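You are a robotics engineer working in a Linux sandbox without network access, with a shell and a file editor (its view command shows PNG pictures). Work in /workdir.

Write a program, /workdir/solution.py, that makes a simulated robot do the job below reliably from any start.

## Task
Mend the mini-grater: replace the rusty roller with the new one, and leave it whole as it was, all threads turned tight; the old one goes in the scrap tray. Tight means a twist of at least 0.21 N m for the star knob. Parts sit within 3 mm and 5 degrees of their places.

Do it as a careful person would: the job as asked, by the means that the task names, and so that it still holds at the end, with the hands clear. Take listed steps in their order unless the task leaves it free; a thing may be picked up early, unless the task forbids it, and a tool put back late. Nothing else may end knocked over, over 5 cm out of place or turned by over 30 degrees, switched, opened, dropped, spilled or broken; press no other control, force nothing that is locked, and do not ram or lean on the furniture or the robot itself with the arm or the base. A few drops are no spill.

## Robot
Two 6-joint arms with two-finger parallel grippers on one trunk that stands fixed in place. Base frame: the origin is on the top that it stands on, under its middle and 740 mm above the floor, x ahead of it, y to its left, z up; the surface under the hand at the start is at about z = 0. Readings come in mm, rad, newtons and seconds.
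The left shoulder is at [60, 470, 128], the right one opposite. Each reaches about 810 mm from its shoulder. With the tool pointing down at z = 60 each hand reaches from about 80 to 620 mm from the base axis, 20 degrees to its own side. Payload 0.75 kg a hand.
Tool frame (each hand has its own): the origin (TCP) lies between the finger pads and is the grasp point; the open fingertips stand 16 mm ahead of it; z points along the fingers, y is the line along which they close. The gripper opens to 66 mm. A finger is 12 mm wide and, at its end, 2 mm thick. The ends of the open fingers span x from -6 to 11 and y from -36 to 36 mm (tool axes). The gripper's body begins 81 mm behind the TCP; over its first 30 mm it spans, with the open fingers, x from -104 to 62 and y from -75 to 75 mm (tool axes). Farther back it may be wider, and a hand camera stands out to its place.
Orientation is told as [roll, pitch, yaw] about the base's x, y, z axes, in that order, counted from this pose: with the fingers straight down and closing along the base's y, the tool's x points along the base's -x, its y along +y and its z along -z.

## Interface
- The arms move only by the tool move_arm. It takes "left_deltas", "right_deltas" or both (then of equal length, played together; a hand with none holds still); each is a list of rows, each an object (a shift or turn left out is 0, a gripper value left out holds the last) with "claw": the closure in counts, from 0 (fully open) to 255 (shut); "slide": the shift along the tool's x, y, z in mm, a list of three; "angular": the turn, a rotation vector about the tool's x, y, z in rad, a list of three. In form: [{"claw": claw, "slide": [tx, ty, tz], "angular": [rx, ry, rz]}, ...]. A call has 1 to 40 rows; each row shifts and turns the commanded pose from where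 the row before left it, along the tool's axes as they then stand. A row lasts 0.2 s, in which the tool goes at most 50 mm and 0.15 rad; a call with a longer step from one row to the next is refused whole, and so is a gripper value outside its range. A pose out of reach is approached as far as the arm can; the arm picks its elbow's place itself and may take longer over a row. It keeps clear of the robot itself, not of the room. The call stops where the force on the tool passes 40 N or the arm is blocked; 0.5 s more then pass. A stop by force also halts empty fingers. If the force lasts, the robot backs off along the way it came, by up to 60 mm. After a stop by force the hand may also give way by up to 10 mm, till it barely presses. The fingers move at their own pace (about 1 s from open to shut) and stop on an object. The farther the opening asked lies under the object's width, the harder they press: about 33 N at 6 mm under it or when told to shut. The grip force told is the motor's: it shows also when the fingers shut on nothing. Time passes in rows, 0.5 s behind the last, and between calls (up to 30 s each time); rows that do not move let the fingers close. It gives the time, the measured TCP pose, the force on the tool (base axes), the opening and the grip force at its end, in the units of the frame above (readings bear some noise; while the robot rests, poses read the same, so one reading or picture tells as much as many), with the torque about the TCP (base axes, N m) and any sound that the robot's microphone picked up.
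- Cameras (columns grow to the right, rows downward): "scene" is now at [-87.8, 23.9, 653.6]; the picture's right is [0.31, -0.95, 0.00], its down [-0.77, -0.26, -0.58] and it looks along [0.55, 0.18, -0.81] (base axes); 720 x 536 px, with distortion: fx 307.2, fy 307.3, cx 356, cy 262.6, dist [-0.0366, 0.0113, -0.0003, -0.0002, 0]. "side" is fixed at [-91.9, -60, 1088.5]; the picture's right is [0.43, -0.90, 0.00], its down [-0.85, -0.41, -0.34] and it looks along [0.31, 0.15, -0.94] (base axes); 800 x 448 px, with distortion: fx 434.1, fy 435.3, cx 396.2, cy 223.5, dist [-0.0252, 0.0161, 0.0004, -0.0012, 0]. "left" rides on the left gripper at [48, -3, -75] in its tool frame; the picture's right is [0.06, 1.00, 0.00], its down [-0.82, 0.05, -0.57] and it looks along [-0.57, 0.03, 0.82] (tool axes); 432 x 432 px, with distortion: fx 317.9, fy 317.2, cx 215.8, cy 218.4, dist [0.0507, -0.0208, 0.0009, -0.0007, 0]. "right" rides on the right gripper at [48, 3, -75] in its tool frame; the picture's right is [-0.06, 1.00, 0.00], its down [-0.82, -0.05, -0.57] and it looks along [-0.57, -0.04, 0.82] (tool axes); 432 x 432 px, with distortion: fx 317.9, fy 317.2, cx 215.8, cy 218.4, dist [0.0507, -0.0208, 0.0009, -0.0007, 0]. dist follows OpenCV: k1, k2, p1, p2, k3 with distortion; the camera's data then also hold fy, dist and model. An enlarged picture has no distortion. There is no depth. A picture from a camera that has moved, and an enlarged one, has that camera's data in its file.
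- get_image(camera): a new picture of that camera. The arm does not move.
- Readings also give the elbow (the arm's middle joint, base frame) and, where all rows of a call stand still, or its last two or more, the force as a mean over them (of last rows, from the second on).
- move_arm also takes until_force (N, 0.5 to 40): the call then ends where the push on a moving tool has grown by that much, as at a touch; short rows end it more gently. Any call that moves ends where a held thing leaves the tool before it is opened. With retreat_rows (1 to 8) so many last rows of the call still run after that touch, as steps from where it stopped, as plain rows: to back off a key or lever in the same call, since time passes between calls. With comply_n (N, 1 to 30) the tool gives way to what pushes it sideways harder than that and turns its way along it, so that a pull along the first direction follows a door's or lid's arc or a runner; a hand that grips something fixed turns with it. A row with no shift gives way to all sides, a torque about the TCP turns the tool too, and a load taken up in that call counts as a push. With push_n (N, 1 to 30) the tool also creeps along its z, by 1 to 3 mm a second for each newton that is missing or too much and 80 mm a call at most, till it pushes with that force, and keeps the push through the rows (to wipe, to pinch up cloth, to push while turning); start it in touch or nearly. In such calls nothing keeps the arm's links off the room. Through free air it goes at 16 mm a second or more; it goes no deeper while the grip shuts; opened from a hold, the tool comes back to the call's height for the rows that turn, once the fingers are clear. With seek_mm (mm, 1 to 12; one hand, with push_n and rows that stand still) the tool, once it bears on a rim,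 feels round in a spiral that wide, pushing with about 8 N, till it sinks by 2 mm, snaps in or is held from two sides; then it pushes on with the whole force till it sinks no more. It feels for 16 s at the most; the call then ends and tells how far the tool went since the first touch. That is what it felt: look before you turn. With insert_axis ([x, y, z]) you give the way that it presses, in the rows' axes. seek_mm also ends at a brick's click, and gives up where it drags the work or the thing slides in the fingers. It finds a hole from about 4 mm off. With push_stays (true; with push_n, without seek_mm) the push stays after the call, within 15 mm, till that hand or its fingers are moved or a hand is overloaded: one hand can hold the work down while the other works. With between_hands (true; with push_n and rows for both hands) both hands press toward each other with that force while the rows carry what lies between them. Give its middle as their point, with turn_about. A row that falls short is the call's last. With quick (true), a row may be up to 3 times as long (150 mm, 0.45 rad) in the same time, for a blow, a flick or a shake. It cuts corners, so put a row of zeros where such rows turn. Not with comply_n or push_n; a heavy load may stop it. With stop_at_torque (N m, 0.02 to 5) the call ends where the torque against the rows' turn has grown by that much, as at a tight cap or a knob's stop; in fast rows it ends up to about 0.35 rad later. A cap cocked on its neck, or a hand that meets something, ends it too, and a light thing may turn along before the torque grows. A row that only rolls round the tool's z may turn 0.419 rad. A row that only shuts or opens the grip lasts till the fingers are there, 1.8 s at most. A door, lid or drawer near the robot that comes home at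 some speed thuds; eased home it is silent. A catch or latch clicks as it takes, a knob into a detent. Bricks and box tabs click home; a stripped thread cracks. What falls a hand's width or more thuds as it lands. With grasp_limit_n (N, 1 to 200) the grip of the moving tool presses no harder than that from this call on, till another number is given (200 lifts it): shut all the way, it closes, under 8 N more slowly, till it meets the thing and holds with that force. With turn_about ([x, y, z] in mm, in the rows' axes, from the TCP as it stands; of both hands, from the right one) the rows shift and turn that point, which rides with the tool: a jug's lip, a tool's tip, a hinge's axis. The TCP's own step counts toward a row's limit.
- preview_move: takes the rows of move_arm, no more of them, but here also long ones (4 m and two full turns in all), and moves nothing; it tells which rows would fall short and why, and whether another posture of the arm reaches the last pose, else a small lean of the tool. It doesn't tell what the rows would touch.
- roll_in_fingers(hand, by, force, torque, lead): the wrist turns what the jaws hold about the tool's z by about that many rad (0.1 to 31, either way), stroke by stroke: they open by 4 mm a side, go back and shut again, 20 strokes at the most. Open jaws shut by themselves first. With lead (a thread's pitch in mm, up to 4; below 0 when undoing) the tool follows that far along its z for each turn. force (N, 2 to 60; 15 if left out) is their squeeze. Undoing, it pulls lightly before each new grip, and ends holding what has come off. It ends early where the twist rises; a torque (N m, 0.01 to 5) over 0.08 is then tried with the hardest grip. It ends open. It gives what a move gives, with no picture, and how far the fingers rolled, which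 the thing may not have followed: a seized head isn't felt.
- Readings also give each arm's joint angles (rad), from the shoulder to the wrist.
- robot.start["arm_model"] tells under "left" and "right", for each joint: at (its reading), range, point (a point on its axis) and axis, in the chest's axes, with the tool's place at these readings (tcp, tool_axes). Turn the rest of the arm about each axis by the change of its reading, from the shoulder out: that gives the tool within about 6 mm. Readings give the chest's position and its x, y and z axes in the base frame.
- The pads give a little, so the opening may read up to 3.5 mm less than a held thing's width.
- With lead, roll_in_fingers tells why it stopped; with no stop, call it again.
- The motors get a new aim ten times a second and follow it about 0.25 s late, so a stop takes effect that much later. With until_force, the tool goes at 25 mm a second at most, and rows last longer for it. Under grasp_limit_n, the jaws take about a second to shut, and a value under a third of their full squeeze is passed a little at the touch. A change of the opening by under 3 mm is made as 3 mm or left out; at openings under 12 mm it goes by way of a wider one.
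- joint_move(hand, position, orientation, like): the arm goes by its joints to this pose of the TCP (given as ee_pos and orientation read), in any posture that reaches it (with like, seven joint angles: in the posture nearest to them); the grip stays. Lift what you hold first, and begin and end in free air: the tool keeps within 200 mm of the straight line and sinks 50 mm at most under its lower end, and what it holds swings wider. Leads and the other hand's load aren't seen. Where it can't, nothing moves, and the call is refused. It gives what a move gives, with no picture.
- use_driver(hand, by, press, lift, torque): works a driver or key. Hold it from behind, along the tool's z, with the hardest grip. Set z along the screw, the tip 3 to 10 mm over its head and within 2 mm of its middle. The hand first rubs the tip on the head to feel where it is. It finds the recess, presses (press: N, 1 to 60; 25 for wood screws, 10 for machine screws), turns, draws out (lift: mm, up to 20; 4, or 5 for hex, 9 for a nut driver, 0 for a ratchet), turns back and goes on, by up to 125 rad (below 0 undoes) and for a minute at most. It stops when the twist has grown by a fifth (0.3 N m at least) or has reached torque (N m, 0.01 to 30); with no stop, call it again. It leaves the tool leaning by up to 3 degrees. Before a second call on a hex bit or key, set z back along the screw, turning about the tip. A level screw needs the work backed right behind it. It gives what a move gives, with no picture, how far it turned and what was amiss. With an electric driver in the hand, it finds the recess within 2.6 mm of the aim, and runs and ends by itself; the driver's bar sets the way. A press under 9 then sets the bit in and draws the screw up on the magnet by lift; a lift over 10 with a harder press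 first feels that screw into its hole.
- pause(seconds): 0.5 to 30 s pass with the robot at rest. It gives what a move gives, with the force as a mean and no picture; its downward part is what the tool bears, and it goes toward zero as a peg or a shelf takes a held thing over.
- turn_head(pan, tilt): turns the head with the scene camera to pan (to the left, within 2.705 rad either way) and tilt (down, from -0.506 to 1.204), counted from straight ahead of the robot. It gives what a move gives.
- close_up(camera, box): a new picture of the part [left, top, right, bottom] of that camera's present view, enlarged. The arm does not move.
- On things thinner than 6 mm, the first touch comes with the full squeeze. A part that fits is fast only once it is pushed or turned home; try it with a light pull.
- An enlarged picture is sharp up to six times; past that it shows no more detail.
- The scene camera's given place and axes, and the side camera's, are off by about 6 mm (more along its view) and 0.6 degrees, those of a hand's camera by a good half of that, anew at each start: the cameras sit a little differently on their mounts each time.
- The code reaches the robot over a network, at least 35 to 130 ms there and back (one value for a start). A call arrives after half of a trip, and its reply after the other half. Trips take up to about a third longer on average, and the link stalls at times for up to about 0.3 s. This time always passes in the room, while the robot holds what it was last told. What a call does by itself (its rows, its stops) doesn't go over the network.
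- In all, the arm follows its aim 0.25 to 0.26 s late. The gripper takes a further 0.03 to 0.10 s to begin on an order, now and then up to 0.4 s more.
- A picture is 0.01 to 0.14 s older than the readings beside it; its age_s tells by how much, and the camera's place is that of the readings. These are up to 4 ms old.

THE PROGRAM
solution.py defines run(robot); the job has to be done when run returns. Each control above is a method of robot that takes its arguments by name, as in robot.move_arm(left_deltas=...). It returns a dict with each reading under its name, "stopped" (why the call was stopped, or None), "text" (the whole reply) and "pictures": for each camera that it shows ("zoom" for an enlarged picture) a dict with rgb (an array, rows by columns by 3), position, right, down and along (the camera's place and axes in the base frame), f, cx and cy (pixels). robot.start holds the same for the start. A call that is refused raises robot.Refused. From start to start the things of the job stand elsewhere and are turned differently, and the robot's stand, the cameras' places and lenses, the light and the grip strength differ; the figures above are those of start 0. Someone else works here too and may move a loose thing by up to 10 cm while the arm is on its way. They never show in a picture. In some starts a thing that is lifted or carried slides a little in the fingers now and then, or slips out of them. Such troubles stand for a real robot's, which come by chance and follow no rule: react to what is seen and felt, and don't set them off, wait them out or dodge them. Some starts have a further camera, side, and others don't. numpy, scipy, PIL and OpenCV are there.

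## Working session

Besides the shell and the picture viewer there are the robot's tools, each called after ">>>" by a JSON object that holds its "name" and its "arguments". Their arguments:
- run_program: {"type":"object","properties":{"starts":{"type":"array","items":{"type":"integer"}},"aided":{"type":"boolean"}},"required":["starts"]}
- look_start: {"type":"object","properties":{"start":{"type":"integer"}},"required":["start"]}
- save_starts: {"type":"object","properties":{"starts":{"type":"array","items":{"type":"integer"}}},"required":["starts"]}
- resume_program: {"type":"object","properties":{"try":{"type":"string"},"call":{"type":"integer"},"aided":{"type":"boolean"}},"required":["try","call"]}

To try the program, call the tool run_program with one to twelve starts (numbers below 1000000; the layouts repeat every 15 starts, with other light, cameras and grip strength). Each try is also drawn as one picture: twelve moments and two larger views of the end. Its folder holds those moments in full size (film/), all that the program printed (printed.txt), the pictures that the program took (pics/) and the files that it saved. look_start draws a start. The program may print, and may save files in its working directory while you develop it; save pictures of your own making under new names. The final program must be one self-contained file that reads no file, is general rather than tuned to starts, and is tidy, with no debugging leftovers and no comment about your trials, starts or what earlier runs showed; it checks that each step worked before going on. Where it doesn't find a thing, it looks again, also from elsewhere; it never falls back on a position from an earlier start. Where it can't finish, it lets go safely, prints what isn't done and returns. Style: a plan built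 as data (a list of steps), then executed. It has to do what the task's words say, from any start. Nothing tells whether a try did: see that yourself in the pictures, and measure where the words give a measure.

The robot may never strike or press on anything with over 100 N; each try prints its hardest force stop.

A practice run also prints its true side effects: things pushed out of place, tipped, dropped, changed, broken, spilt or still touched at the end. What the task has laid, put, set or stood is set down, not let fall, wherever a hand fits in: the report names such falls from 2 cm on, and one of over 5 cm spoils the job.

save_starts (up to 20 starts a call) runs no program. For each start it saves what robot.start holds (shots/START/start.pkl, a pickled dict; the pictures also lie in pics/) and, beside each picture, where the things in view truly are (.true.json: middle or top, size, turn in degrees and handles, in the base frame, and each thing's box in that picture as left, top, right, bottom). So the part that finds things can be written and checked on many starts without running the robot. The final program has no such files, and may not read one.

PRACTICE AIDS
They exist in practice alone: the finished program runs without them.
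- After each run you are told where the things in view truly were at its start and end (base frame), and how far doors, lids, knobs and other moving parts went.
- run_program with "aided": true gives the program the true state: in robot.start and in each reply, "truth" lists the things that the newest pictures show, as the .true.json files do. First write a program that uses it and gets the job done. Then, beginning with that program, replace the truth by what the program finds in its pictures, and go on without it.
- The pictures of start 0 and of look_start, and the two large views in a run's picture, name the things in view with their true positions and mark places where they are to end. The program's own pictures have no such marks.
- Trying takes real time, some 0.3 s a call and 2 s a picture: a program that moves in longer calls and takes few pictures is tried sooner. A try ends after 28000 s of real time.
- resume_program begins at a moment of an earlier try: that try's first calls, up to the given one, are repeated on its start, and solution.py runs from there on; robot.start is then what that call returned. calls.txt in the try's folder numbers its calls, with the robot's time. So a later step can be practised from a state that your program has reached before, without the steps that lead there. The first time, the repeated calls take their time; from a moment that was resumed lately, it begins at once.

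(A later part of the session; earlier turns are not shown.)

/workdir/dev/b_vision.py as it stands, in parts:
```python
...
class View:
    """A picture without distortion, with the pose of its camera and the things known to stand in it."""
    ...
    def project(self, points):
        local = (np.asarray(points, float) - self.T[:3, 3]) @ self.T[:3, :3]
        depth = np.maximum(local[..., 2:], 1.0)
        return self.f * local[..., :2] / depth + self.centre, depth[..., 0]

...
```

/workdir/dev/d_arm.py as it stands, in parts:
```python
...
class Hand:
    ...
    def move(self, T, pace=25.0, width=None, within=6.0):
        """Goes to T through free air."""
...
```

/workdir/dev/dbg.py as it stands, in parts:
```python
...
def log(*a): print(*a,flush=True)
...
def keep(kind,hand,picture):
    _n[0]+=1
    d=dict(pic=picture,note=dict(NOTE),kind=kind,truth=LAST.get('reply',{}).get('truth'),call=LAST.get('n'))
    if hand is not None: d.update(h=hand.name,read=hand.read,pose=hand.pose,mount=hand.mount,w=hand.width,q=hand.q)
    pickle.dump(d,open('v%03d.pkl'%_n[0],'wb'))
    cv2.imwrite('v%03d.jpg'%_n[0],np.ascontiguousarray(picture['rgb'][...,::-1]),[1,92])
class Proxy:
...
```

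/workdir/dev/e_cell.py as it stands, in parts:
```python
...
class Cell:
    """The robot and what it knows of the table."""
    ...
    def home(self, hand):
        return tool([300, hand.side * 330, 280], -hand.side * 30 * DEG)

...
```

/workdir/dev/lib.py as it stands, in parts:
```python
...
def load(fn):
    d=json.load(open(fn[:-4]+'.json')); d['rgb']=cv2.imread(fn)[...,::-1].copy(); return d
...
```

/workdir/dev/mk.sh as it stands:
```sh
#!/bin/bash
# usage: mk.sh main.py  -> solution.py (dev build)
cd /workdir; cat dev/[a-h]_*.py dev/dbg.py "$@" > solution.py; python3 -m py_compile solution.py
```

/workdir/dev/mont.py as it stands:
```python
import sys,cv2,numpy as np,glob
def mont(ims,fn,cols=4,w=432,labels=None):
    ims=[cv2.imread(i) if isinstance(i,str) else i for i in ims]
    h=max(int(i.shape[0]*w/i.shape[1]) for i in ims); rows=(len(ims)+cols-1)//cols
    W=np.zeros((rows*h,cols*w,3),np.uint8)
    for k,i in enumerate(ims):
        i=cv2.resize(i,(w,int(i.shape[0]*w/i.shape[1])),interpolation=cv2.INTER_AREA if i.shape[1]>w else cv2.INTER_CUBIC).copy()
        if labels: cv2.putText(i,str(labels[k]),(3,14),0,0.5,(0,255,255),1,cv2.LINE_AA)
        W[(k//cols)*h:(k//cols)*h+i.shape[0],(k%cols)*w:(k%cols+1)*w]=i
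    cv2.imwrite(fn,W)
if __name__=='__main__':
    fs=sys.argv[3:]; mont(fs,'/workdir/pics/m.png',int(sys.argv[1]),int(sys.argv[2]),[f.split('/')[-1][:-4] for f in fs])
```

```bash
cd /workdir; cat dev/g_work.py; python3 -c "
import json
print(json.dumps(json.load(open('shots/0/pics/000_scene.true.json')))[:3000])" 2>/dev/null || ls shots/0 shots/0/pics
```

```text
# ---------------------------------------------------------------- choosing hands, grips and places

def free_pose(cell, part):
    """The part's pose on the grater when nothing holds it there."""
    return raised(cell.frame.T @ part.seat, THREAD if "knob" in part.name else 0)


def ease(hand, T, lift):
    """How comfortably the hand works at T and that far above it: 0 at the limit of its reach, 1 well within."""
    try:
        postures = [hand.joints_for(P) for P in (T, raised(T, lift))]
    except Trouble:
        return 0.0
    spare = min(min(q[2] - 0.5, 3 * (np.ptp(hand.chain.range, axis=1) / 2 - np.abs(q - hand.chain.range.mean(1))).min() - 0.4) for q in postures)
    return float(np.clip(spare / 0.4, 0, 1))


def knob_pose(cell, hand, part, turn):
    """The tool at a mounted knob, turned from where the fingers stand beside the hopper."""
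    return free_pose(cell, part) @ tool([0, 0, part.hold], -hand.side * 90 * DEG + turn)


def nearest_hand(cell, T):
    return min(cell.hands, key=lambda hand: hand.radius(T))


def choose_grip(cell, part, target=None):
    """The hand and grip that serve best for taking the part from where it is to the target."""
    relief, options = Relief(cell.things([part])), []
    for hand in cell.hands:
        for grip in part.grips:
            T = part.T @ inv(grip)
            if "knob" in part.name:
                ends = [T, knob_pose(cell, hand, part, 0)]
            else:
                ends = [T] + ([] if target is None else [target @ inv(grip)])
            comfort = min(ease(hand, P, APPROACH + 30 * ("roller" in part.name)) for P in ends)
            room = min(18, *[relief.clearance(apply(P, gripper_bulk(part.opening))) for P in ends[:1 if "knob" in part.name else 2]])
            facing = min(unit(hand.chain.shoulder[:2] - P[:2, 3]) @ unit(P[:2, 0]) for P in ends)
            lean = np.arccos(-T[2, 2]) / DEG
            if comfort > 0 and room >= 0:
                merit = np.sqrt(comfort) + 0.6 * np.sqrt(room / 18) + 0.1 * facing - lean / 100 - abs(inv(grip)[1, 3]) / 200 - max(hand.radius(P) for P in ends) / 1000
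                options.append((merit, hand, grip))
    if not options:
        raise Trouble(f"no hand gets at the {part.name}")
    return max(options, key=lambda option: option[0])[1:]


def best_spot(cell, hand, part, grip, here, others):
    """The free spot on the board nearest to here where the hand can put the part down among the others."""
    relief, options = Relief(others), []
    needed = Relief([thing for thing in (cell.tray, cell.parts["new roller"]) if thing in others])
    fingers = apply(inv(grip), gripper_bulk(part.opening))
    berth = 48 if np.ptp(part.bulk[:, 2]) > 60 else 21
    for turn in (0, 30, -30) if "knob" in part.name else (0, 90, -90):
        level = flat([0, 0, part.foot], heading(here, 1) + (turn - 90) * DEG - heading(cell.board.T))
        extent = np.abs(apply(level, part.bulk)).max(0) + 8
        for x in np.arange(extent[0] - BOARD_HALF[0], BOARD_HALF[0] - extent[0], 8):
            for y in np.arange(extent[1] - BOARD_HALF[1], BOARD_HALF[1] - extent[1], 12):
                T = cell.board.T @ nudged(level, [x, y, 0])
                if not 230 < hand.radius(T) < 520:
                    continue
                body = apply(T, part.bulk)
                if relief.headroom(body * [1, 1, 0], 12) > 0:
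                    room = min(24, relief.clearance(body), relief.clearance(apply(T, fingers)) + 6)
                    crowding = needed.headroom(body * [1, 1, 0], berth) < 0
                    behind = gap(T, here)[0] / 10 * (berth > 40)
                    if room >= 12:
                        options.append((2 * room - 40 * crowding - behind - norm(gap(T, here)[:2]) / 8 - abs(turn) / 10, T))
    for _, T in sorted(options, key=lambda option: -option[0]):
        if ease(hand, T @ inv(grip), 60) > 0.5:
            return T
    raise Trouble(f"there is no free spot for the {part.name}")


def choose_spot(cell, hand, part):
    """Where to park the held part; a knob leaves room for the large parts that come off after it."""
    others = cell.things()
    for later in (cell.parts["hopper"], cell.parts["clamp"]):
        if "knob" in part.name and later.mounted:
            ghost = Thing(later.name, later.shape)
            taker = nearest_hand(cell, later.T)
            grip = inv(tool([0, 0, later.hold], -taker.side * 90 * DEG))
            ghost.T = best_spot(cell, taker, later, grip, later.T, others)
            others.append(ghost)
    return best_spot(cell, hand, part, part.grip, hand.pose @ part.grip, others)


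# ---------------------------------------------------------------- handling the parts

def close_on(cell, hand, part, T):
    """Shuts the fingers on the part, which stands at T."""
    hand.fingers(0)
    if abs(hand.width - part.width) > 4:
        hand.fingers(part.opening)
        raise Trouble(f"the fingers missed the {part.name}")
    part.grip = inv(hand.pose) @ T
    part.grip[1, 3] = 0


def lift(cell, hand, part):
    """Lifts the gripped part clear and measures how it sits in the fingers; tells whether it came."""
    was_mounted, start = part.mounted, hand.pose
    if not hand.draw(part.entry + 6 - THREAD * ("knob" in part.name) if was_mounted else 12):
        hand.lower(start, 0)
        hand.fingers(part.opening)
        return False
    hand.load, part.mounted = part, False
    cell.check_grip(hand)
    return True


def pick(cell, part, target=None):
    """Takes a part that is loose, or mounted but free; gives the hand that holds it."""
    hand, grip = choose_grip(cell, part, target)
    cell.travel(hand, raised(part.T @ inv(grip), APPROACH), part.opening)
    if part.mounted:
        if not cell.take_bearings(hand):
            raise Trouble("the grater is not seen where it stood")
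    else:
        fit = cell.sight(hand, part, 5, 20 if "knob" in part.name else 5)
        if fit is None:
            raise Trouble(f"the {part.name} is not where it was")
        part.T = flat(fit.T[:3, 3], heading(fit.T, 1) - np.pi / 2)
        hand.move(raised(part.T @ inv(grip), APPROACH - 8), within=2)
    T = part.T @ inv(grip)
    hand.arrive(T, 0.6 if part.mounted else 1.0)
    log("   at", show6(gap(hand.pose, T)))
    close_on(cell, hand, part, part.T)
    if not lift(cell, hand, part):
        raise Trouble(f"the {part.name} does not come off")
    return hand


def let_go(cell, hand):
    """Opens the fingers and rises from the part."""
    part = hand.load
    part.T, hand.load = hand.pose @ part.grip, None
    hand.fingers(part.opening)
    hand.move(raised(hand.pose, APPROACH), pace=8)


def set_down(cell, hand, T):
    """Puts the held part down gently at T."""
    part = hand.load
    cell.travel(hand, raised(T @ inv(part.grip), 30))
    cell.check_grip(hand)
    hand.move(raised(T @ inv(part.grip), 10), pace=8, within=3)
    left = hand.lower(T @ inv(part.grip), 18)
    if left > 7:
        raise Trouble(f"something is in the way of the {part.name}")
    let_go(cell, hand)
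    part.T = flat(part.T[:3, 3], heading(part.T, 1) - np.pi / 2)
    fit = cell.sight(hand, part)
    if fit is None:
        raise Trouble(f"the {part.name} did not stay where it was put")
    part.T = flat(fit.T[:3, 3], heading(fit.T, 1) - np.pi / 2)


def seat(cell, hand, target):
    """Leads the held part onto the grater, down to the target; tells how far above it the part bears."""
    part = hand.load
    entry = part.entry - gap(target, cell.frame.T @ part.seat)[2]
    cell.travel(hand, raised(target @ inv(part.grip), entry + 25))
    cell.take_bearings(hand)
    for _ in range(5):
        cell.check_grip(hand)
        for look in (True, False):
            engaged = raised(target, entry - 4) @ inv(part.grip)
            if look:
                hand.move(hand.hover(engaged, 15), pace=8, within=3)
            hand.line_up(engaged, part.grip[:3, 3])
            if look:
                cell.take_bearings(hand)
                cell.check_grip(hand)
        for _ in range(4):
            above = gap(hand.pose, engaged)[2]
            if above < 1 or hand.push > 12:
                break
            hand.sink(above + 1 + 3 * _)
            log("   sink", show6(gap(hand.pose @ part.grip, engaged @ part.grip)), round(hand.push, 1))
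        if gap(hand.pose, engaged)[2] < 1.5:
            cell.check_grip(hand)
            left = hand.lower(target @ inv(part.grip), 4)
            if left < 4:
                return left
        log("   not in", show6(gap(hand.pose @ part.grip, target)))
        if not hand.draw(entry + 8 - gap(hand.pose @ part.grip, target)[2]):
            break
    raise Trouble(f"the {part.name} does not go on")


def stand_at_knob(cell, hand, part):
    """Brings the open fingers round a mounted knob; gives the posture in the middle of a stroke."""
    T = knob_pose(cell, hand, part, 0)
    cell.travel(hand, raised(T, 22), part.opening)
    if not cell.take_bearings(hand):
        raise Trouble("the grater is not seen where it stood")
    fit = cell.sight(hand, part, 1.5, 25)
    if fit is None:
        raise Trouble(f"the {part.name} is not seen on its stud")
    hand.arrive(T)
    return hand.q.copy()


def regrip(cell, hand, part, q, angle):
    """Opens the fingers, turns them to that angle and mends the hand's place if it has drifted."""
    hand.twist(q, np.linspace(0, 1, 4)[1:] * (angle - hand.twist_angle(q)) + hand.twist_angle(q), part.opening)
    miss = gap(hand.read, hand.chain.forward(np.r_[q[:5], hand.q[5]])[0])
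    if norm(miss[:2]) > 1.5 or abs(miss[2]) > 3.5:
        log("   drift", show6(miss))
        hand.arrive(knob_pose(cell, hand, part, angle))
        q[:5] = hand.q[:5]


def unscrew(cell, part):
    """Turns a knob off its stud and lifts it; gives the hand that holds it."""
    hand = nearest_hand(cell, part.T)
    for strokes in (40, 6, 12, 24):
        q = stand_at_knob(cell, hand, part)
        for _ in range(strokes):
            regrip(cell, hand, part, q, -STROKE / 2)
            hand.twist(q, np.linspace(-STROKE / 2, STROKE / 2, 4)[1:], 0)
            if hand.stopped or abs(hand.width - part.width) > 4:
                raise Trouble(f"the fingers lost the {part.name}")
        close_on(cell, hand, part, flat(free_pose(cell, part)[:3, 3], heading(hand.pose)))
        if lift(cell, hand, part):
            return hand
    raise Trouble(f"the {part.name} does not come off")


def tighten(cell, hand, part):
    """Turns a mounted knob down its stud till it is tight."""
    q = stand_at_knob(cell, hand, part)
    for stroke in range(60):
        regrip(cell, hand, part, q, STROKE / 2)
        angle = hand.twist(q, np.linspace(STROKE / 2, -STROKE / 2, 9)[1:], 0, stop_at_torque=0.12)
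        if abs(hand.width - part.width) > 4:
            raise Trouble(f"the fingers lost the {part.name}")
        if hand.stopped or hand.moment[2] > 0.2:
            log("   stroke", stroke, round(angle / DEG), hand.moment[2])
            for angle in np.arange(angle, -STROKE / 2 - 15 * DEG, -2.5 * DEG):
                hand.twist(q, [angle] * 3)
                log("      ", round(angle / DEG), hand.moment[2], round((hand.twist_angle(q) - angle) / DEG, 1))
                if hand.moment[2] > 0.4:
                    hand.relax()
                    hand.fingers(part.opening)
                    hand.move(raised(hand.pose, 25), pace=8)
                    return
    raise Trouble(f"the {part.name} does not get tight")


# ---------------------------------------------------------------- the steps of the plan

def calibrate(cell):
    for hand in cell.hands:
        side = hand.side
        cell.travel(hand, tool([330, side * 260, 200], -side * 60 * DEG))
        hand.find_mount()
        along = np.clip(side * (side * 470 - cell.frame.T[1, 3]) - 350, 100, 240)
        for x, y, z, yaw in ((-20, along, 240, 20), (0, along + 30, 200, 120), (0, along, 200, 90)):
            cell.travel(hand, cell.frame.T @ tool([x, side * y, z], -side * yaw * DEG))
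            cell.take_bearings(hand)


def take_off(cell, name):
    part = cell.parts[name]
    hand = unscrew(cell, part) if "knob" in name else pick(cell, part)
    set_down(cell, hand, choose_spot(cell, hand, part))


def scrap(cell, name):
    part = cell.parts[name]
    hand = pick(cell, part, raised(cell.tray.T, 4 + part.foot))
    cell.travel(hand, raised(cell.tray.T, 4 + part.foot + 50) @ inv(part.grip))
    fit = cell.sight(hand, cell.tray, 6, 3)
    if fit is None:
        raise Trouble("the tray is not where it was")
    cell.tray.T = flat(fit.T[:3, 3], heading(fit.T))
    set_down(cell, hand, raised(cell.tray.T, 4 + part.foot))


def put_on(cell, name):
    part = cell.parts[name]
    target = free_pose(cell, part)
    hand = pick(cell, part, target)
    if "knob" in name:
        target = flat(target[:3, 3], heading(knob_pose(cell, hand, part, STROKE / 2) @ part.grip))
    log("   seated", seat(cell, hand, target))
    if "knob" in name:
        hand.twist(hand.q.copy(), -np.arange(1, 4) * STROKE / 3)
    let_go(cell, hand)
    part.mounted = True
    cell.things()
    cell.take_bearings(hand)
    cell.sight(hand, part, 2, 20 if "knob" in name else 2)


def screw_tight(cell, name):
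    part = cell.parts[name]
    tighten(cell, nearest_hand(cell, part.T), part)


def clear_away(cell):
    for hand in cell.hands:
        cell.travel(hand, cell.home(hand), OPEN)
{"time_s": 0.0, "things": [{"name": "new roller", "centre": [204.0, -208.0, 33.0], "size": [106.0, 41.0, 41.0], "yaw": -163.0, "tilt": 9, "foot_top_z": [8.0, 58.0], "box": [492, 327, 523, 380]}, {"name": "red bearing clamp", "centre": [265.0, 20.0, 86.0], "size": [204.0, 56.0, 10.0], "yaw": -90.0, "tilt": 0, "foot_top_z": [81.0, 91.0], "box": [359, 273, 455, 312]}, {"name": "steel hopper", "centre": [265.0, 20.0, 128.0], "size": [204.0, 52.0, 75.0], "yaw": -90.0, "tilt": 0, "foot_top_z": [90.0, 165.0], "box": [359, 251, 456, 309]}, {"name": "star knob", "centre": [265.0, 108.0, 104.0], "size": [33.0, 33.0, 21.0], "yaw": -90.0, "tilt": 0, "foot_top_z": [93.0, 114.0], "box": [360, 263, 376, 279]}, {"name": "star knob", "centre": [265.0, -68.0, 104.0], "size": [33.0, 33.0, 21.0], "yaw": -90.0, "tilt": 0, "foot_top_z": [93.0, 114.0], "box": [443, 284, 460, 301]}, {"name": "rusty roller", "centre": [266.0, 20.0, 74.0], "size": [106.0, 41.0, 41.0], "yaw": -90.0, "tilt": 6, "foot_top_z": [51.0, 97.0]}, {"name": "scrap tray", "top": [245.0, 290.0, 16.0], "size": [144.0, 84.0], "yaw": -90.0}, {"name": "green grater frame", "centre": [307.0, 20.0, 60.0], "size": [230.0, 185.0, 96.0], "yaw": -90.0, "tilt": 0, "foot_top_z": [12.0, 108.0], "box": [350, 242, 460, 335]}, {"name": "roller rest", "centre": [265.0, -230.0, 29.0], "size": [120.0, 56.0, 34.0], "yaw": -90.0, "tilt": 0, "foot_top_z": [12.0, 46.0], "box": [486, 313, 546, 352]}, {"name": "beige work board", "centre": [335.0, 20.0, 6.0], "size": [860.0, 340.0, 12.0], "yaw": -90.0, "tilt": 0, "foot_top_z": [0.0, 12.0], "box": [220, 198, 608, 406]}, {"name":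 "scrap tray", "centre": [245.0, 290.0, 25.0], "size": [150.0, 90.0, 25.0], "yaw": -90.0, "tilt": 0, "foot_top_z": [12.0, 37.0], "box": [257, 255, 327, 302]}]}
```

View /workdir/start0/pics/000_scene.png

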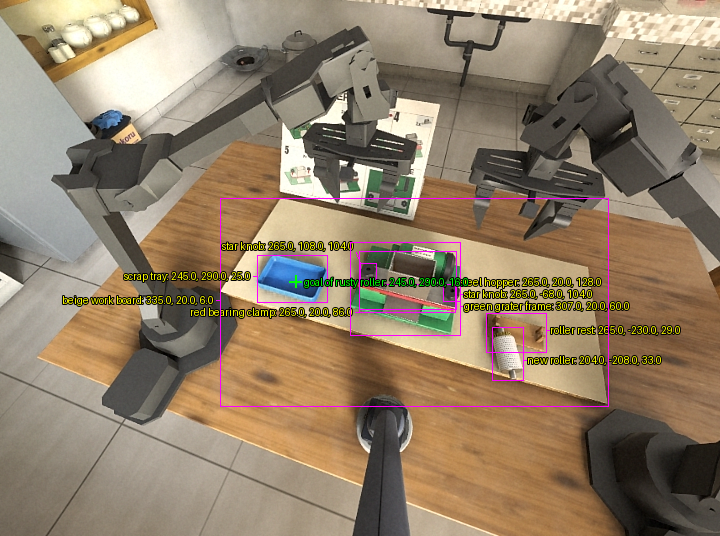

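```bash
cd /workdir; cat > dev/y2.py <<'E'
def run(robot):
    robot=Proxy(robot); cell=Cell(robot)
    for h in cell.hands: h.move(cell.home(h))
    r=robot.turn_head(pan=0.0,tilt=1.0); log(list(r.keys()), list(r['pictures'].keys()))
    for cam in robot.start['pictures']:
        if cam in('left','right'): continue
        v=View(robot.start['pictures'][cam])
        p=robot.close_up(camera=cam,box=[0,0,int(v.size[0]),int(v.size[1])])['pictures']['zoom']; keep(cam,None,p)
        v.T=View(p).T
        for lo,hi in (([100,-560,0],[520,560,0]),([120,-560,0],[480,-100,60]),([150,-200,0],[450,250,160])):
            px=v.project([(x,y,z) for x in(lo[0],hi[0]) for y in (lo[1],hi[1]) for z in (lo[2],hi[2])])[0]
            box=np.r_[px.min(0).clip(0),np.minimum(px.max(0),v.size)]
            p=robot.close_up(camera=cam,box=[int(k) for k in box])['pictures']['zoom']; keep(cam,None,p); log(cam,box,p['rgb'].shape,p['f'])
E
dev/mk.sh dev/y2.py
```

```text
(no output)
```

>>> {"name": "run_program", "arguments": {"starts": [1,3,4,8,11,13], "aided": true}}

```text
start 1: the program ran to its end; ended at 5 s after 11 calls; force stops 0; side effects: none; picture: runs/034_start1/film.png
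truly, at the start (base frame, mm): new roller middle [180.0, -172.0, 33.0], turned 163.0 degrees; red bearing clamp middle [265.0, 120.0, 86.0], turned -90.0 degrees; steel hopper middle [265.0, 120.0, 128.0], turned -90.0 degrees; star knob middle [265.0, 208.0, 104.0], turned -90.0 degrees; star knob middle [265.0, 32.0, 104.0], turned -90.0 degrees; rusty roller middle [266.0, 120.0, 74.0], turned -90.0 degrees; scrap tray top [245.0, 390.0, 16.0], turned -90.0 degrees; scrap tray middle [245.0, 390.0, 25.0], turned -90.0 degrees; grater leaflet middle [629.0, 409.0, 133.0], turned -88.0 degrees; green grater frame middle [307.0, 120.0, 60.0], turned -90.0 degrees; beige work board middle [335.0, 120.0, 6.0], turned -90.0 degrees
truly, at the end (base frame, mm): new roller middle [180.0, -172.0, 33.0], turned 163.0 degrees; red bearing clamp middle [265.0, 120.0, 86.0], turned -90.0 degrees; steel hopper middle [265.0, 120.0, 128.0], turned -90.0 degrees; star knob middle [265.0, 208.0, 104.0], turned -90.0 degrees; star knob middle [265.0, 32.0, 104.0], turned -90.0 degrees; rusty roller middle [266.0, 120.0, 74.0], turned -90.0 degrees; scrap tray top [245.0, 390.0, 16.0], turned -90.0 degrees; scrap tray middle [245.0, 390.0, 25.0], turned -90.0 degrees; green grater frame middle [307.0, 120.0, 60.0], turned -90.0 degrees; roller rest middle [265.0, -130.0, 29.0], turned -90.0 degrees; beige work board middle [335.0, 120.0, 6.0], turned -90.0 degrees; grater leaflet middle [629.0, 409.0, 133.0], turned -88.0 degrees
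['stopped', 'text', 'time_s', 'left_ee_pos', 'left_orientation', 'left_wrist_force', 'left_moment', 'left_width', 'left_gripper_force', 'left_joint angles', 'left_elbow', 'right_ee_pos', 'right_orientation', 'right_wrist_force', 'right_moment', 'right_width', 'right_gripper_force', 'right_joint angles', 'right_elbow', 'chest position', 'chest axes', 'head pan, tilt', 'truth', 'pictures'] []
scene [ 96.81 207.01 615.92 352.26] (540, 720, 3) 406.9
scene [391.57 202.81 632.93 343.11] (540, 720, 3) 871.5
scene [217.32 181.83 467.49 329.68] (540, 720, 3) 858.0
side [292.13  59.76 711.07 448.  ] (448, 800, 3) 577.9
side [451.61 225.75 715.07 448.  ] (448, 800, 3) 1008.1
side [371.21 112.82 603.29 346.18] (448, 800, 3) 965.2

start 3: the program ran to its end; ended at 7 s after 11 calls; force stops 0; side effects: none; picture: runs/034_start3/film.png
truly, at the start (base frame, mm): new roller middle [220.0, -265.0, 33.0], turned 86.0 degrees; red bearing clamp middle [265.0, -30.0, 86.0], turned -90.0 degrees; steel hopper middle [265.0, -30.0, 128.0], turned -90.0 degrees; star knob middle [265.0, 58.0, 104.0], turned -90.0 degrees; star knob middle [265.0, -118.0, 104.0], turned -90.0 degrees; rusty roller middle [266.0, -30.0, 74.0], turned -90.0 degrees; scrap tray top [245.0, 240.0, 16.0], turned -90.0 degrees; green grater frame middle [307.0, -30.0, 60.0], turned -90.0 degrees; beige work board middle [335.0, -30.0, 6.0], turned -90.0 degrees; scrap tray middle [245.0, 240.0, 25.0], turned -90.0 degrees; roller rest middle [265.0, -280.0, 29.0], turned -90.0 degrees; grater leaflet middle [635.0, 210.0, 133.0], turned -90.0 degrees
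truly, at the end (base frame, mm): new roller middle [220.0, -265.0, 33.0], turned 86.0 degrees; red bearing clamp middle [265.0, -30.0, 86.0], turned -90.0 degrees; steel hopper middle [265.0, -30.0, 128.0], turned -90.0 degrees; star knob middle [265.0, 58.0, 104.0], turned -90.0 degrees; star knob middle [265.0, -118.0, 104.0], turned -90.0 degrees; rusty roller middle [266.0, -30.0, 74.0], turned -90.0 degrees; scrap tray top [245.0, 240.0, 16.0], turned -90.0 degrees; roller rest middle [265.0, -280.0, 29.0], turned -90.0 degrees; scrap tray middle [245.0, 240.0, 25.0], turned -90.0 degrees; green grater frame middle [307.0, -30.0, 60.0], turned -90.0 degrees; grater leaflet middle [635.0, 210.0, 133.0], turned -90.0 degrees; beige work board middle [335.0, -30.0, 6.0], turned -90.0 degrees
['stopped', 'text', 'time_s', 'left_ee_pos', 'left_orientation', 'left_wrist_force', 'left_moment', 'left_width', 'left_gripper_force', 'left_joint angles', 'left_elbow', 'right_ee_pos', 'right_orientation', 'right_wrist_force', 'right_moment', 'right_width', 'right_gripper_force', 'right_joint angles', 'right_elbow', 'chest position', 'chest axes', 'head pan, tilt', 'truth', 'pictures'] []
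scene [ 19.73 190.83 692.99 378.95] (540, 720, 3) 407.0
scene [402.   185.27 715.02 367.08] (540, 720, 3) 869.9
scene [176.07 158.15 500.49 349.77] (540, 720, 3) 858.5
side [103.55 122.14 698.59 329.26] (448, 800, 3) 785.8
side [446.76 125.76 712.94 314.14] (448, 800, 3) 1386.2
side [250.42 116.9  523.14 300.79] (448, 800, 3) 1431.7

start 4: the program ran to its end; ended at 6 s after 11 calls; force stops 0; side effects: none; picture: runs/034_start4/film.png
truly, at the start (base frame, mm): new roller middle [222.0, -342.0, 36.0], turned 38.0 degrees; red bearing clamp middle [265.0, -80.0, 86.0], turned -90.0 degrees; steel hopper middle [265.0, -80.0, 128.0], turned -90.0 degrees; star knob middle [265.0, 8.0, 104.0], turned -90.0 degrees; star knob middle [265.0, -168.0, 104.0], turned -90.0 degrees; rusty roller middle [266.0, -80.0, 74.0], turned -90.0 degrees; scrap tray top [245.0, 190.0, 16.0], turned -90.0 degrees; green grater frame middle [307.0, -80.0, 60.0], turned -90.0 degrees; roller rest middle [265.0, -330.0, 29.0], turned -90.0 degrees; beige work board middle [335.0, -80.0, 6.0], turned -90.0 degrees; scrap tray middle [245.0, 190.0, 25.0], turned -90.0 degrees
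truly, at the end (base frame, mm): new roller middle [222.0, -342.0, 36.0], turned 38.0 degrees; red bearing clamp middle [265.0, -80.0, 86.0], turned -90.0 degrees; steel hopper middle [265.0, -80.0, 128.0], turned -90.0 degrees; star knob middle [265.0, 8.0, 104.0], turned -90.0 degrees; star knob middle [265.0, -168.0, 104.0], turned -90.0 degrees; rusty roller middle [266.0, -80.0, 74.0], turned -90.0 degrees; scrap tray top [245.0, 190.0, 16.0], turned -90.0 degrees; roller rest middle [265.0, -330.0, 29.0], turned -90.0 degrees; scrap tray middle [245.0, 190.0, 25.0], turned -90.0 degrees; green grater frame middle [307.0, -80.0, 60.0], turned -90.0 degrees; beige work board middle [335.0, -80.0, 6.0], turned -90.0 degrees; grater leaflet middle [632.0, 172.0, 133.0], turned -90.0 degrees
['stopped', 'text', 'time_s', 'left_ee_pos', 'left_orientation', 'left_wrist_force', 'left_moment', 'left_width', 'left_gripper_force', 'left_joint angles', 'left_elbow', 'right_ee_pos', 'right_orientation', 'right_wrist_force', 'right_moment', 'right_width', 'right_gripper_force', 'right_joint angles', 'right_elbow', 'chest position', 'chest axes', 'head pan, tilt', 'truth', 'pictures'] []
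scene [ 36.39 194.07 676.69 373.23] (540, 720, 3) 407.1
scene [399.93 188.89 697.67 361.94] (540, 720, 3) 869.4
scene [185.04 163.02 493.59 345.38] (540, 720, 3) 858.9
side [334.88  52.37 547.66 420.53] (448, 800, 3) 431.8
side [387.81 246.86 543.23 428.59] (448, 800, 3) 872.7
side [367.59 129.16 512.27 311.37] (448, 800, 3) 877.0

start 8: the program ran to its end; ended at 6 s after 11 calls; force stops 0; side effects: none; picture: runs/034_start8/film.png
truly, at the start (base frame, mm): new roller middle [203.0, -105.0, 33.0], turned -133.0 degrees; red bearing clamp middle [265.0, 120.0, 86.0], turned -90.0 degrees; steel hopper middle [265.0, 120.0, 128.0], turned -90.0 degrees; star knob middle [265.0, 208.0, 104.0], turned -90.0 degrees; star knob middle [265.0, 32.0, 104.0], turned -90.0 degrees; rusty roller middle [266.0, 120.0, 74.0], turned -90.0 degrees; scrap tray top [245.0, 390.0, 16.0], turned -90.0 degrees; scrap tray middle [245.0, 390.0, 25.0], turned -90.0 degrees; green grater frame middle [307.0, 120.0, 60.0], turned -90.0 degrees; beige work board middle [335.0, 120.0, 6.0], turned -90.0 degrees; grater leaflet middle [623.0, 343.0, 133.0], turned -90.0 degrees
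truly, at the end (base frame, mm): new roller middle [203.0, -105.0, 33.0], turned -133.0 degrees; red bearing clamp middle [265.0, 120.0, 86.0], turned -90.0 degrees; steel hopper middle [265.0, 120.0, 128.0], turned -90.0 degrees; star knob middle [265.0, 208.0, 104.0], turned -90.0 degrees; star knob middle [265.0, 32.0, 104.0], turned -90.0 degrees; rusty roller middle [266.0, 120.0, 74.0], turned -90.0 degrees; scrap tray top [245.0, 390.0, 16.0], turned -90.0 degrees; scrap tray middle [245.0, 390.0, 25.0], turned -90.0 degrees; green grater frame middle [307.0, 120.0, 60.0], turned -90.0 degrees; roller rest middle [265.0, -130.0, 29.0], turned -90.0 degrees; beige work board middle [335.0, 120.0, 6.0], turned -90.0 degrees; grater leaflet middle [623.0, 343.0, 133.0], turned -90.0 degrees
['stopped', 'text', 'time_s', 'left_ee_pos', 'left_orientation', 'left_wrist_force', 'left_moment', 'left_width', 'left_gripper_force', 'left_joint angles', 'left_elbow', 'right_ee_pos', 'right_orientation', 'right_wrist_force', 'right_moment', 'right_width', 'right_gripper_force', 'right_joint angles', 'right_elbow', 'chest position', 'chest axes', 'head pan, tilt', 'truth', 'pictures'] []
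scene [ 31.48 193.78 681.39 375.51] (540, 720, 3) 406.6
scene [400.47 188.49 702.64 364.05] (540, 720, 3) 870.1
scene [182.42 162.3  495.51 347.27] (540, 720, 3) 857.7
side [162.03  94.48 638.76 402.66] (448, 800, 3) 740.3
side [410.76 180.68 646.31 395.1 ] (448, 800, 3) 1060.4
side [267.08 125.85 506.3  324.6 ] (448, 800, 3) 1151.9

start 11: the program ran to its end; ended at 8 s after 11 calls; force stops 0; side effects: none; picture: runs/034_start11/film.png
truly, at the start (base frame, mm): new roller middle [172.0, -247.0, 33.0], turned -98.0 degrees; red bearing clamp middle [265.0, -30.0, 86.0], turned -90.0 degrees; steel hopper middle [265.0, -30.0, 128.0], turned -90.0 degrees; star knob middle [265.0, 58.0, 104.0], turned -90.0 degrees; star knob middle [265.0, -118.0, 104.0], turned -90.0 degrees; rusty roller middle [266.0, -30.0, 74.0], turned -90.0 degrees; scrap tray top [245.0, 240.0, 16.0], turned -90.0 degrees; green grater frame middle [307.0, -30.0, 60.0], turned -90.0 degrees; beige work board middle [335.0, -30.0, 6.0], turned -90.0 degrees; scrap tray middle [245.0, 240.0, 25.0], turned -90.0 degrees; roller rest middle [265.0, -280.0, 29.0], turned -90.0 degrees; grater leaflet middle [627.0, 241.0, 133.0], turned -91.0 degrees
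truly, at the end (base frame, mm): new roller middle [172.0, -247.0, 33.0], turned -98.0 degrees; red bearing clamp middle [265.0, -30.0, 86.0], turned -90.0 degrees; steel hopper middle [265.0, -30.0, 128.0], turned -90.0 degrees; star knob middle [265.0, 58.0, 104.0], turned -90.0 degrees; star knob middle [265.0, -118.0, 104.0], turned -90.0 degrees; rusty roller middle [266.0, -30.0, 74.0], turned -90.0 degrees; scrap tray top [245.0, 240.0, 16.0], turned -90.0 degrees; roller rest middle [265.0, -280.0, 29.0], turned -90.0 degrees; scrap tray middle [245.0, 240.0, 25.0], turned -90.0 degrees; green grater frame middle [307.0, -30.0, 60.0], turned -90.0 degrees; grater leaflet middle [627.0, 241.0, 133.0], turned -91.0 degrees; beige work board middle [335.0, -30.0, 6.0], turned -90.0 degrees
['stopped', 'text', 'time_s', 'left_ee_pos', 'left_orientation', 'left_wrist_force', 'left_moment', 'left_width', 'left_gripper_force', 'left_joint angles', 'left_elbow', 'right_ee_pos', 'right_orientation', 'right_wrist_force', 'right_moment', 'right_width', 'right_gripper_force', 'right_joint angles', 'right_elbow', 'chest position', 'chest axes', 'head pan, tilt', 'truth', 'pictures'] []
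scene [ 73.64 202.43 637.34 360.33] (540, 720, 3) 406.6
scene [393.75 197.55 655.67 349.73] (540, 720, 3) 870.6
scene [204.67 175.17 476.32 335.77] (540, 720, 3) 856.4
side [254.93  63.75 613.22 379.41] (448, 800, 3) 521.4
side [420.62 189.08 617.34 380.49] (448, 800, 3) 863.5
side [330.6  116.63 525.22 299.73] (448, 800, 3) 905.1

start 13: the program ran to its end; ended at 7 s after 11 calls; force stops 0; side effects: none; picture: runs/034_start13/film.png
truly, at the start (base frame, mm): new roller middle [269.0, -329.0, 33.0], turned 160.0 degrees; red bearing clamp middle [265.0, 20.0, 86.0], turned -90.0 degrees; steel hopper middle [265.0, 20.0, 128.0], turned -90.0 degrees; star knob middle [265.0, 108.0, 104.0], turned -90.0 degrees; star knob middle [265.0, -68.0, 104.0], turned -90.0 degrees; rusty roller middle [266.0, 20.0, 74.0], turned -90.0 degrees; scrap tray top [245.0, 290.0, 16.0], turned -90.0 degrees; green grater frame middle [307.0, 20.0, 60.0], turned -90.0 degrees; beige work board middle [335.0, 20.0, 6.0], turned -90.0 degrees; roller rest middle [265.0, -230.0, 29.0], turned -90.0 degrees; scrap tray middle [245.0, 290.0, 25.0], turned -90.0 degrees; grater leaflet middle [628.0, 244.0, 133.0], turned -88.0 degrees
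truly, at the end (base frame, mm): new roller middle [269.0, -329.0, 33.0], turned 160.0 degrees; red bearing clamp middle [265.0, 20.0, 86.0], turned -90.0 degrees; steel hopper middle [265.0, 20.0, 128.0], turned -90.0 degrees; star knob middle [265.0, 108.0, 104.0], turned -90.0 degrees; star knob middle [265.0, -68.0, 104.0], turned -90.0 degrees; rusty roller middle [266.0, 20.0, 74.0], turned -90.0 degrees; scrap tray top [245.0, 290.0, 16.0], turned -90.0 degrees; scrap tray middle [245.0, 290.0, 25.0], turned -90.0 degrees; roller rest middle [265.0, -230.0, 29.0], turned -90.0 degrees; grater leaflet middle [628.0, 244.0, 133.0], turned -88.0 degrees; green grater frame middle [307.0, 20.0, 60.0], turned -90.0 degrees; beige work board middle [335.0, 20.0, 6.0], turned -90.0 degrees
['stopped', 'text', 'time_s', 'left_ee_pos', 'left_orientation', 'left_wrist_force', 'left_moment', 'left_width', 'left_gripper_force', 'left_joint angles', 'left_elbow', 'right_ee_pos', 'right_orientation', 'right_wrist_force', 'right_moment', 'right_width', 'right_gripper_force', 'right_joint angles', 'right_elbow', 'chest position', 'chest axes', 'head pan, tilt', 'truth', 'pictures'] []
scene [ 35.8  194.71 676.67 373.68] (540, 720, 3) 406.7
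scene [399.68 189.39 697.61 362.38] (540, 720, 3) 870.1
scene [184.65 163.62 493.41 345.94] (540, 720, 3) 856.6
side [168.62  90.66 624.55 343.85] (448, 800, 3) 1026.7
side [413.73  92.19 630.57 268.23] (448, 800, 3) 1491.9
side [277.47 115.84 495.64 291.97] (448, 800, 3) 1497.5
```

```bash
cd /workdir; python3 dev/mont.py 3 640 runs/034_start{1,3,4,8,11,13}/v001.jpg; cp pics/m.png pics/m1.png;  python3 dev/mont.py 3 640 runs/034_start{1,3,4,8,11,13}/v003.jpg
```

```text
(no output)
```

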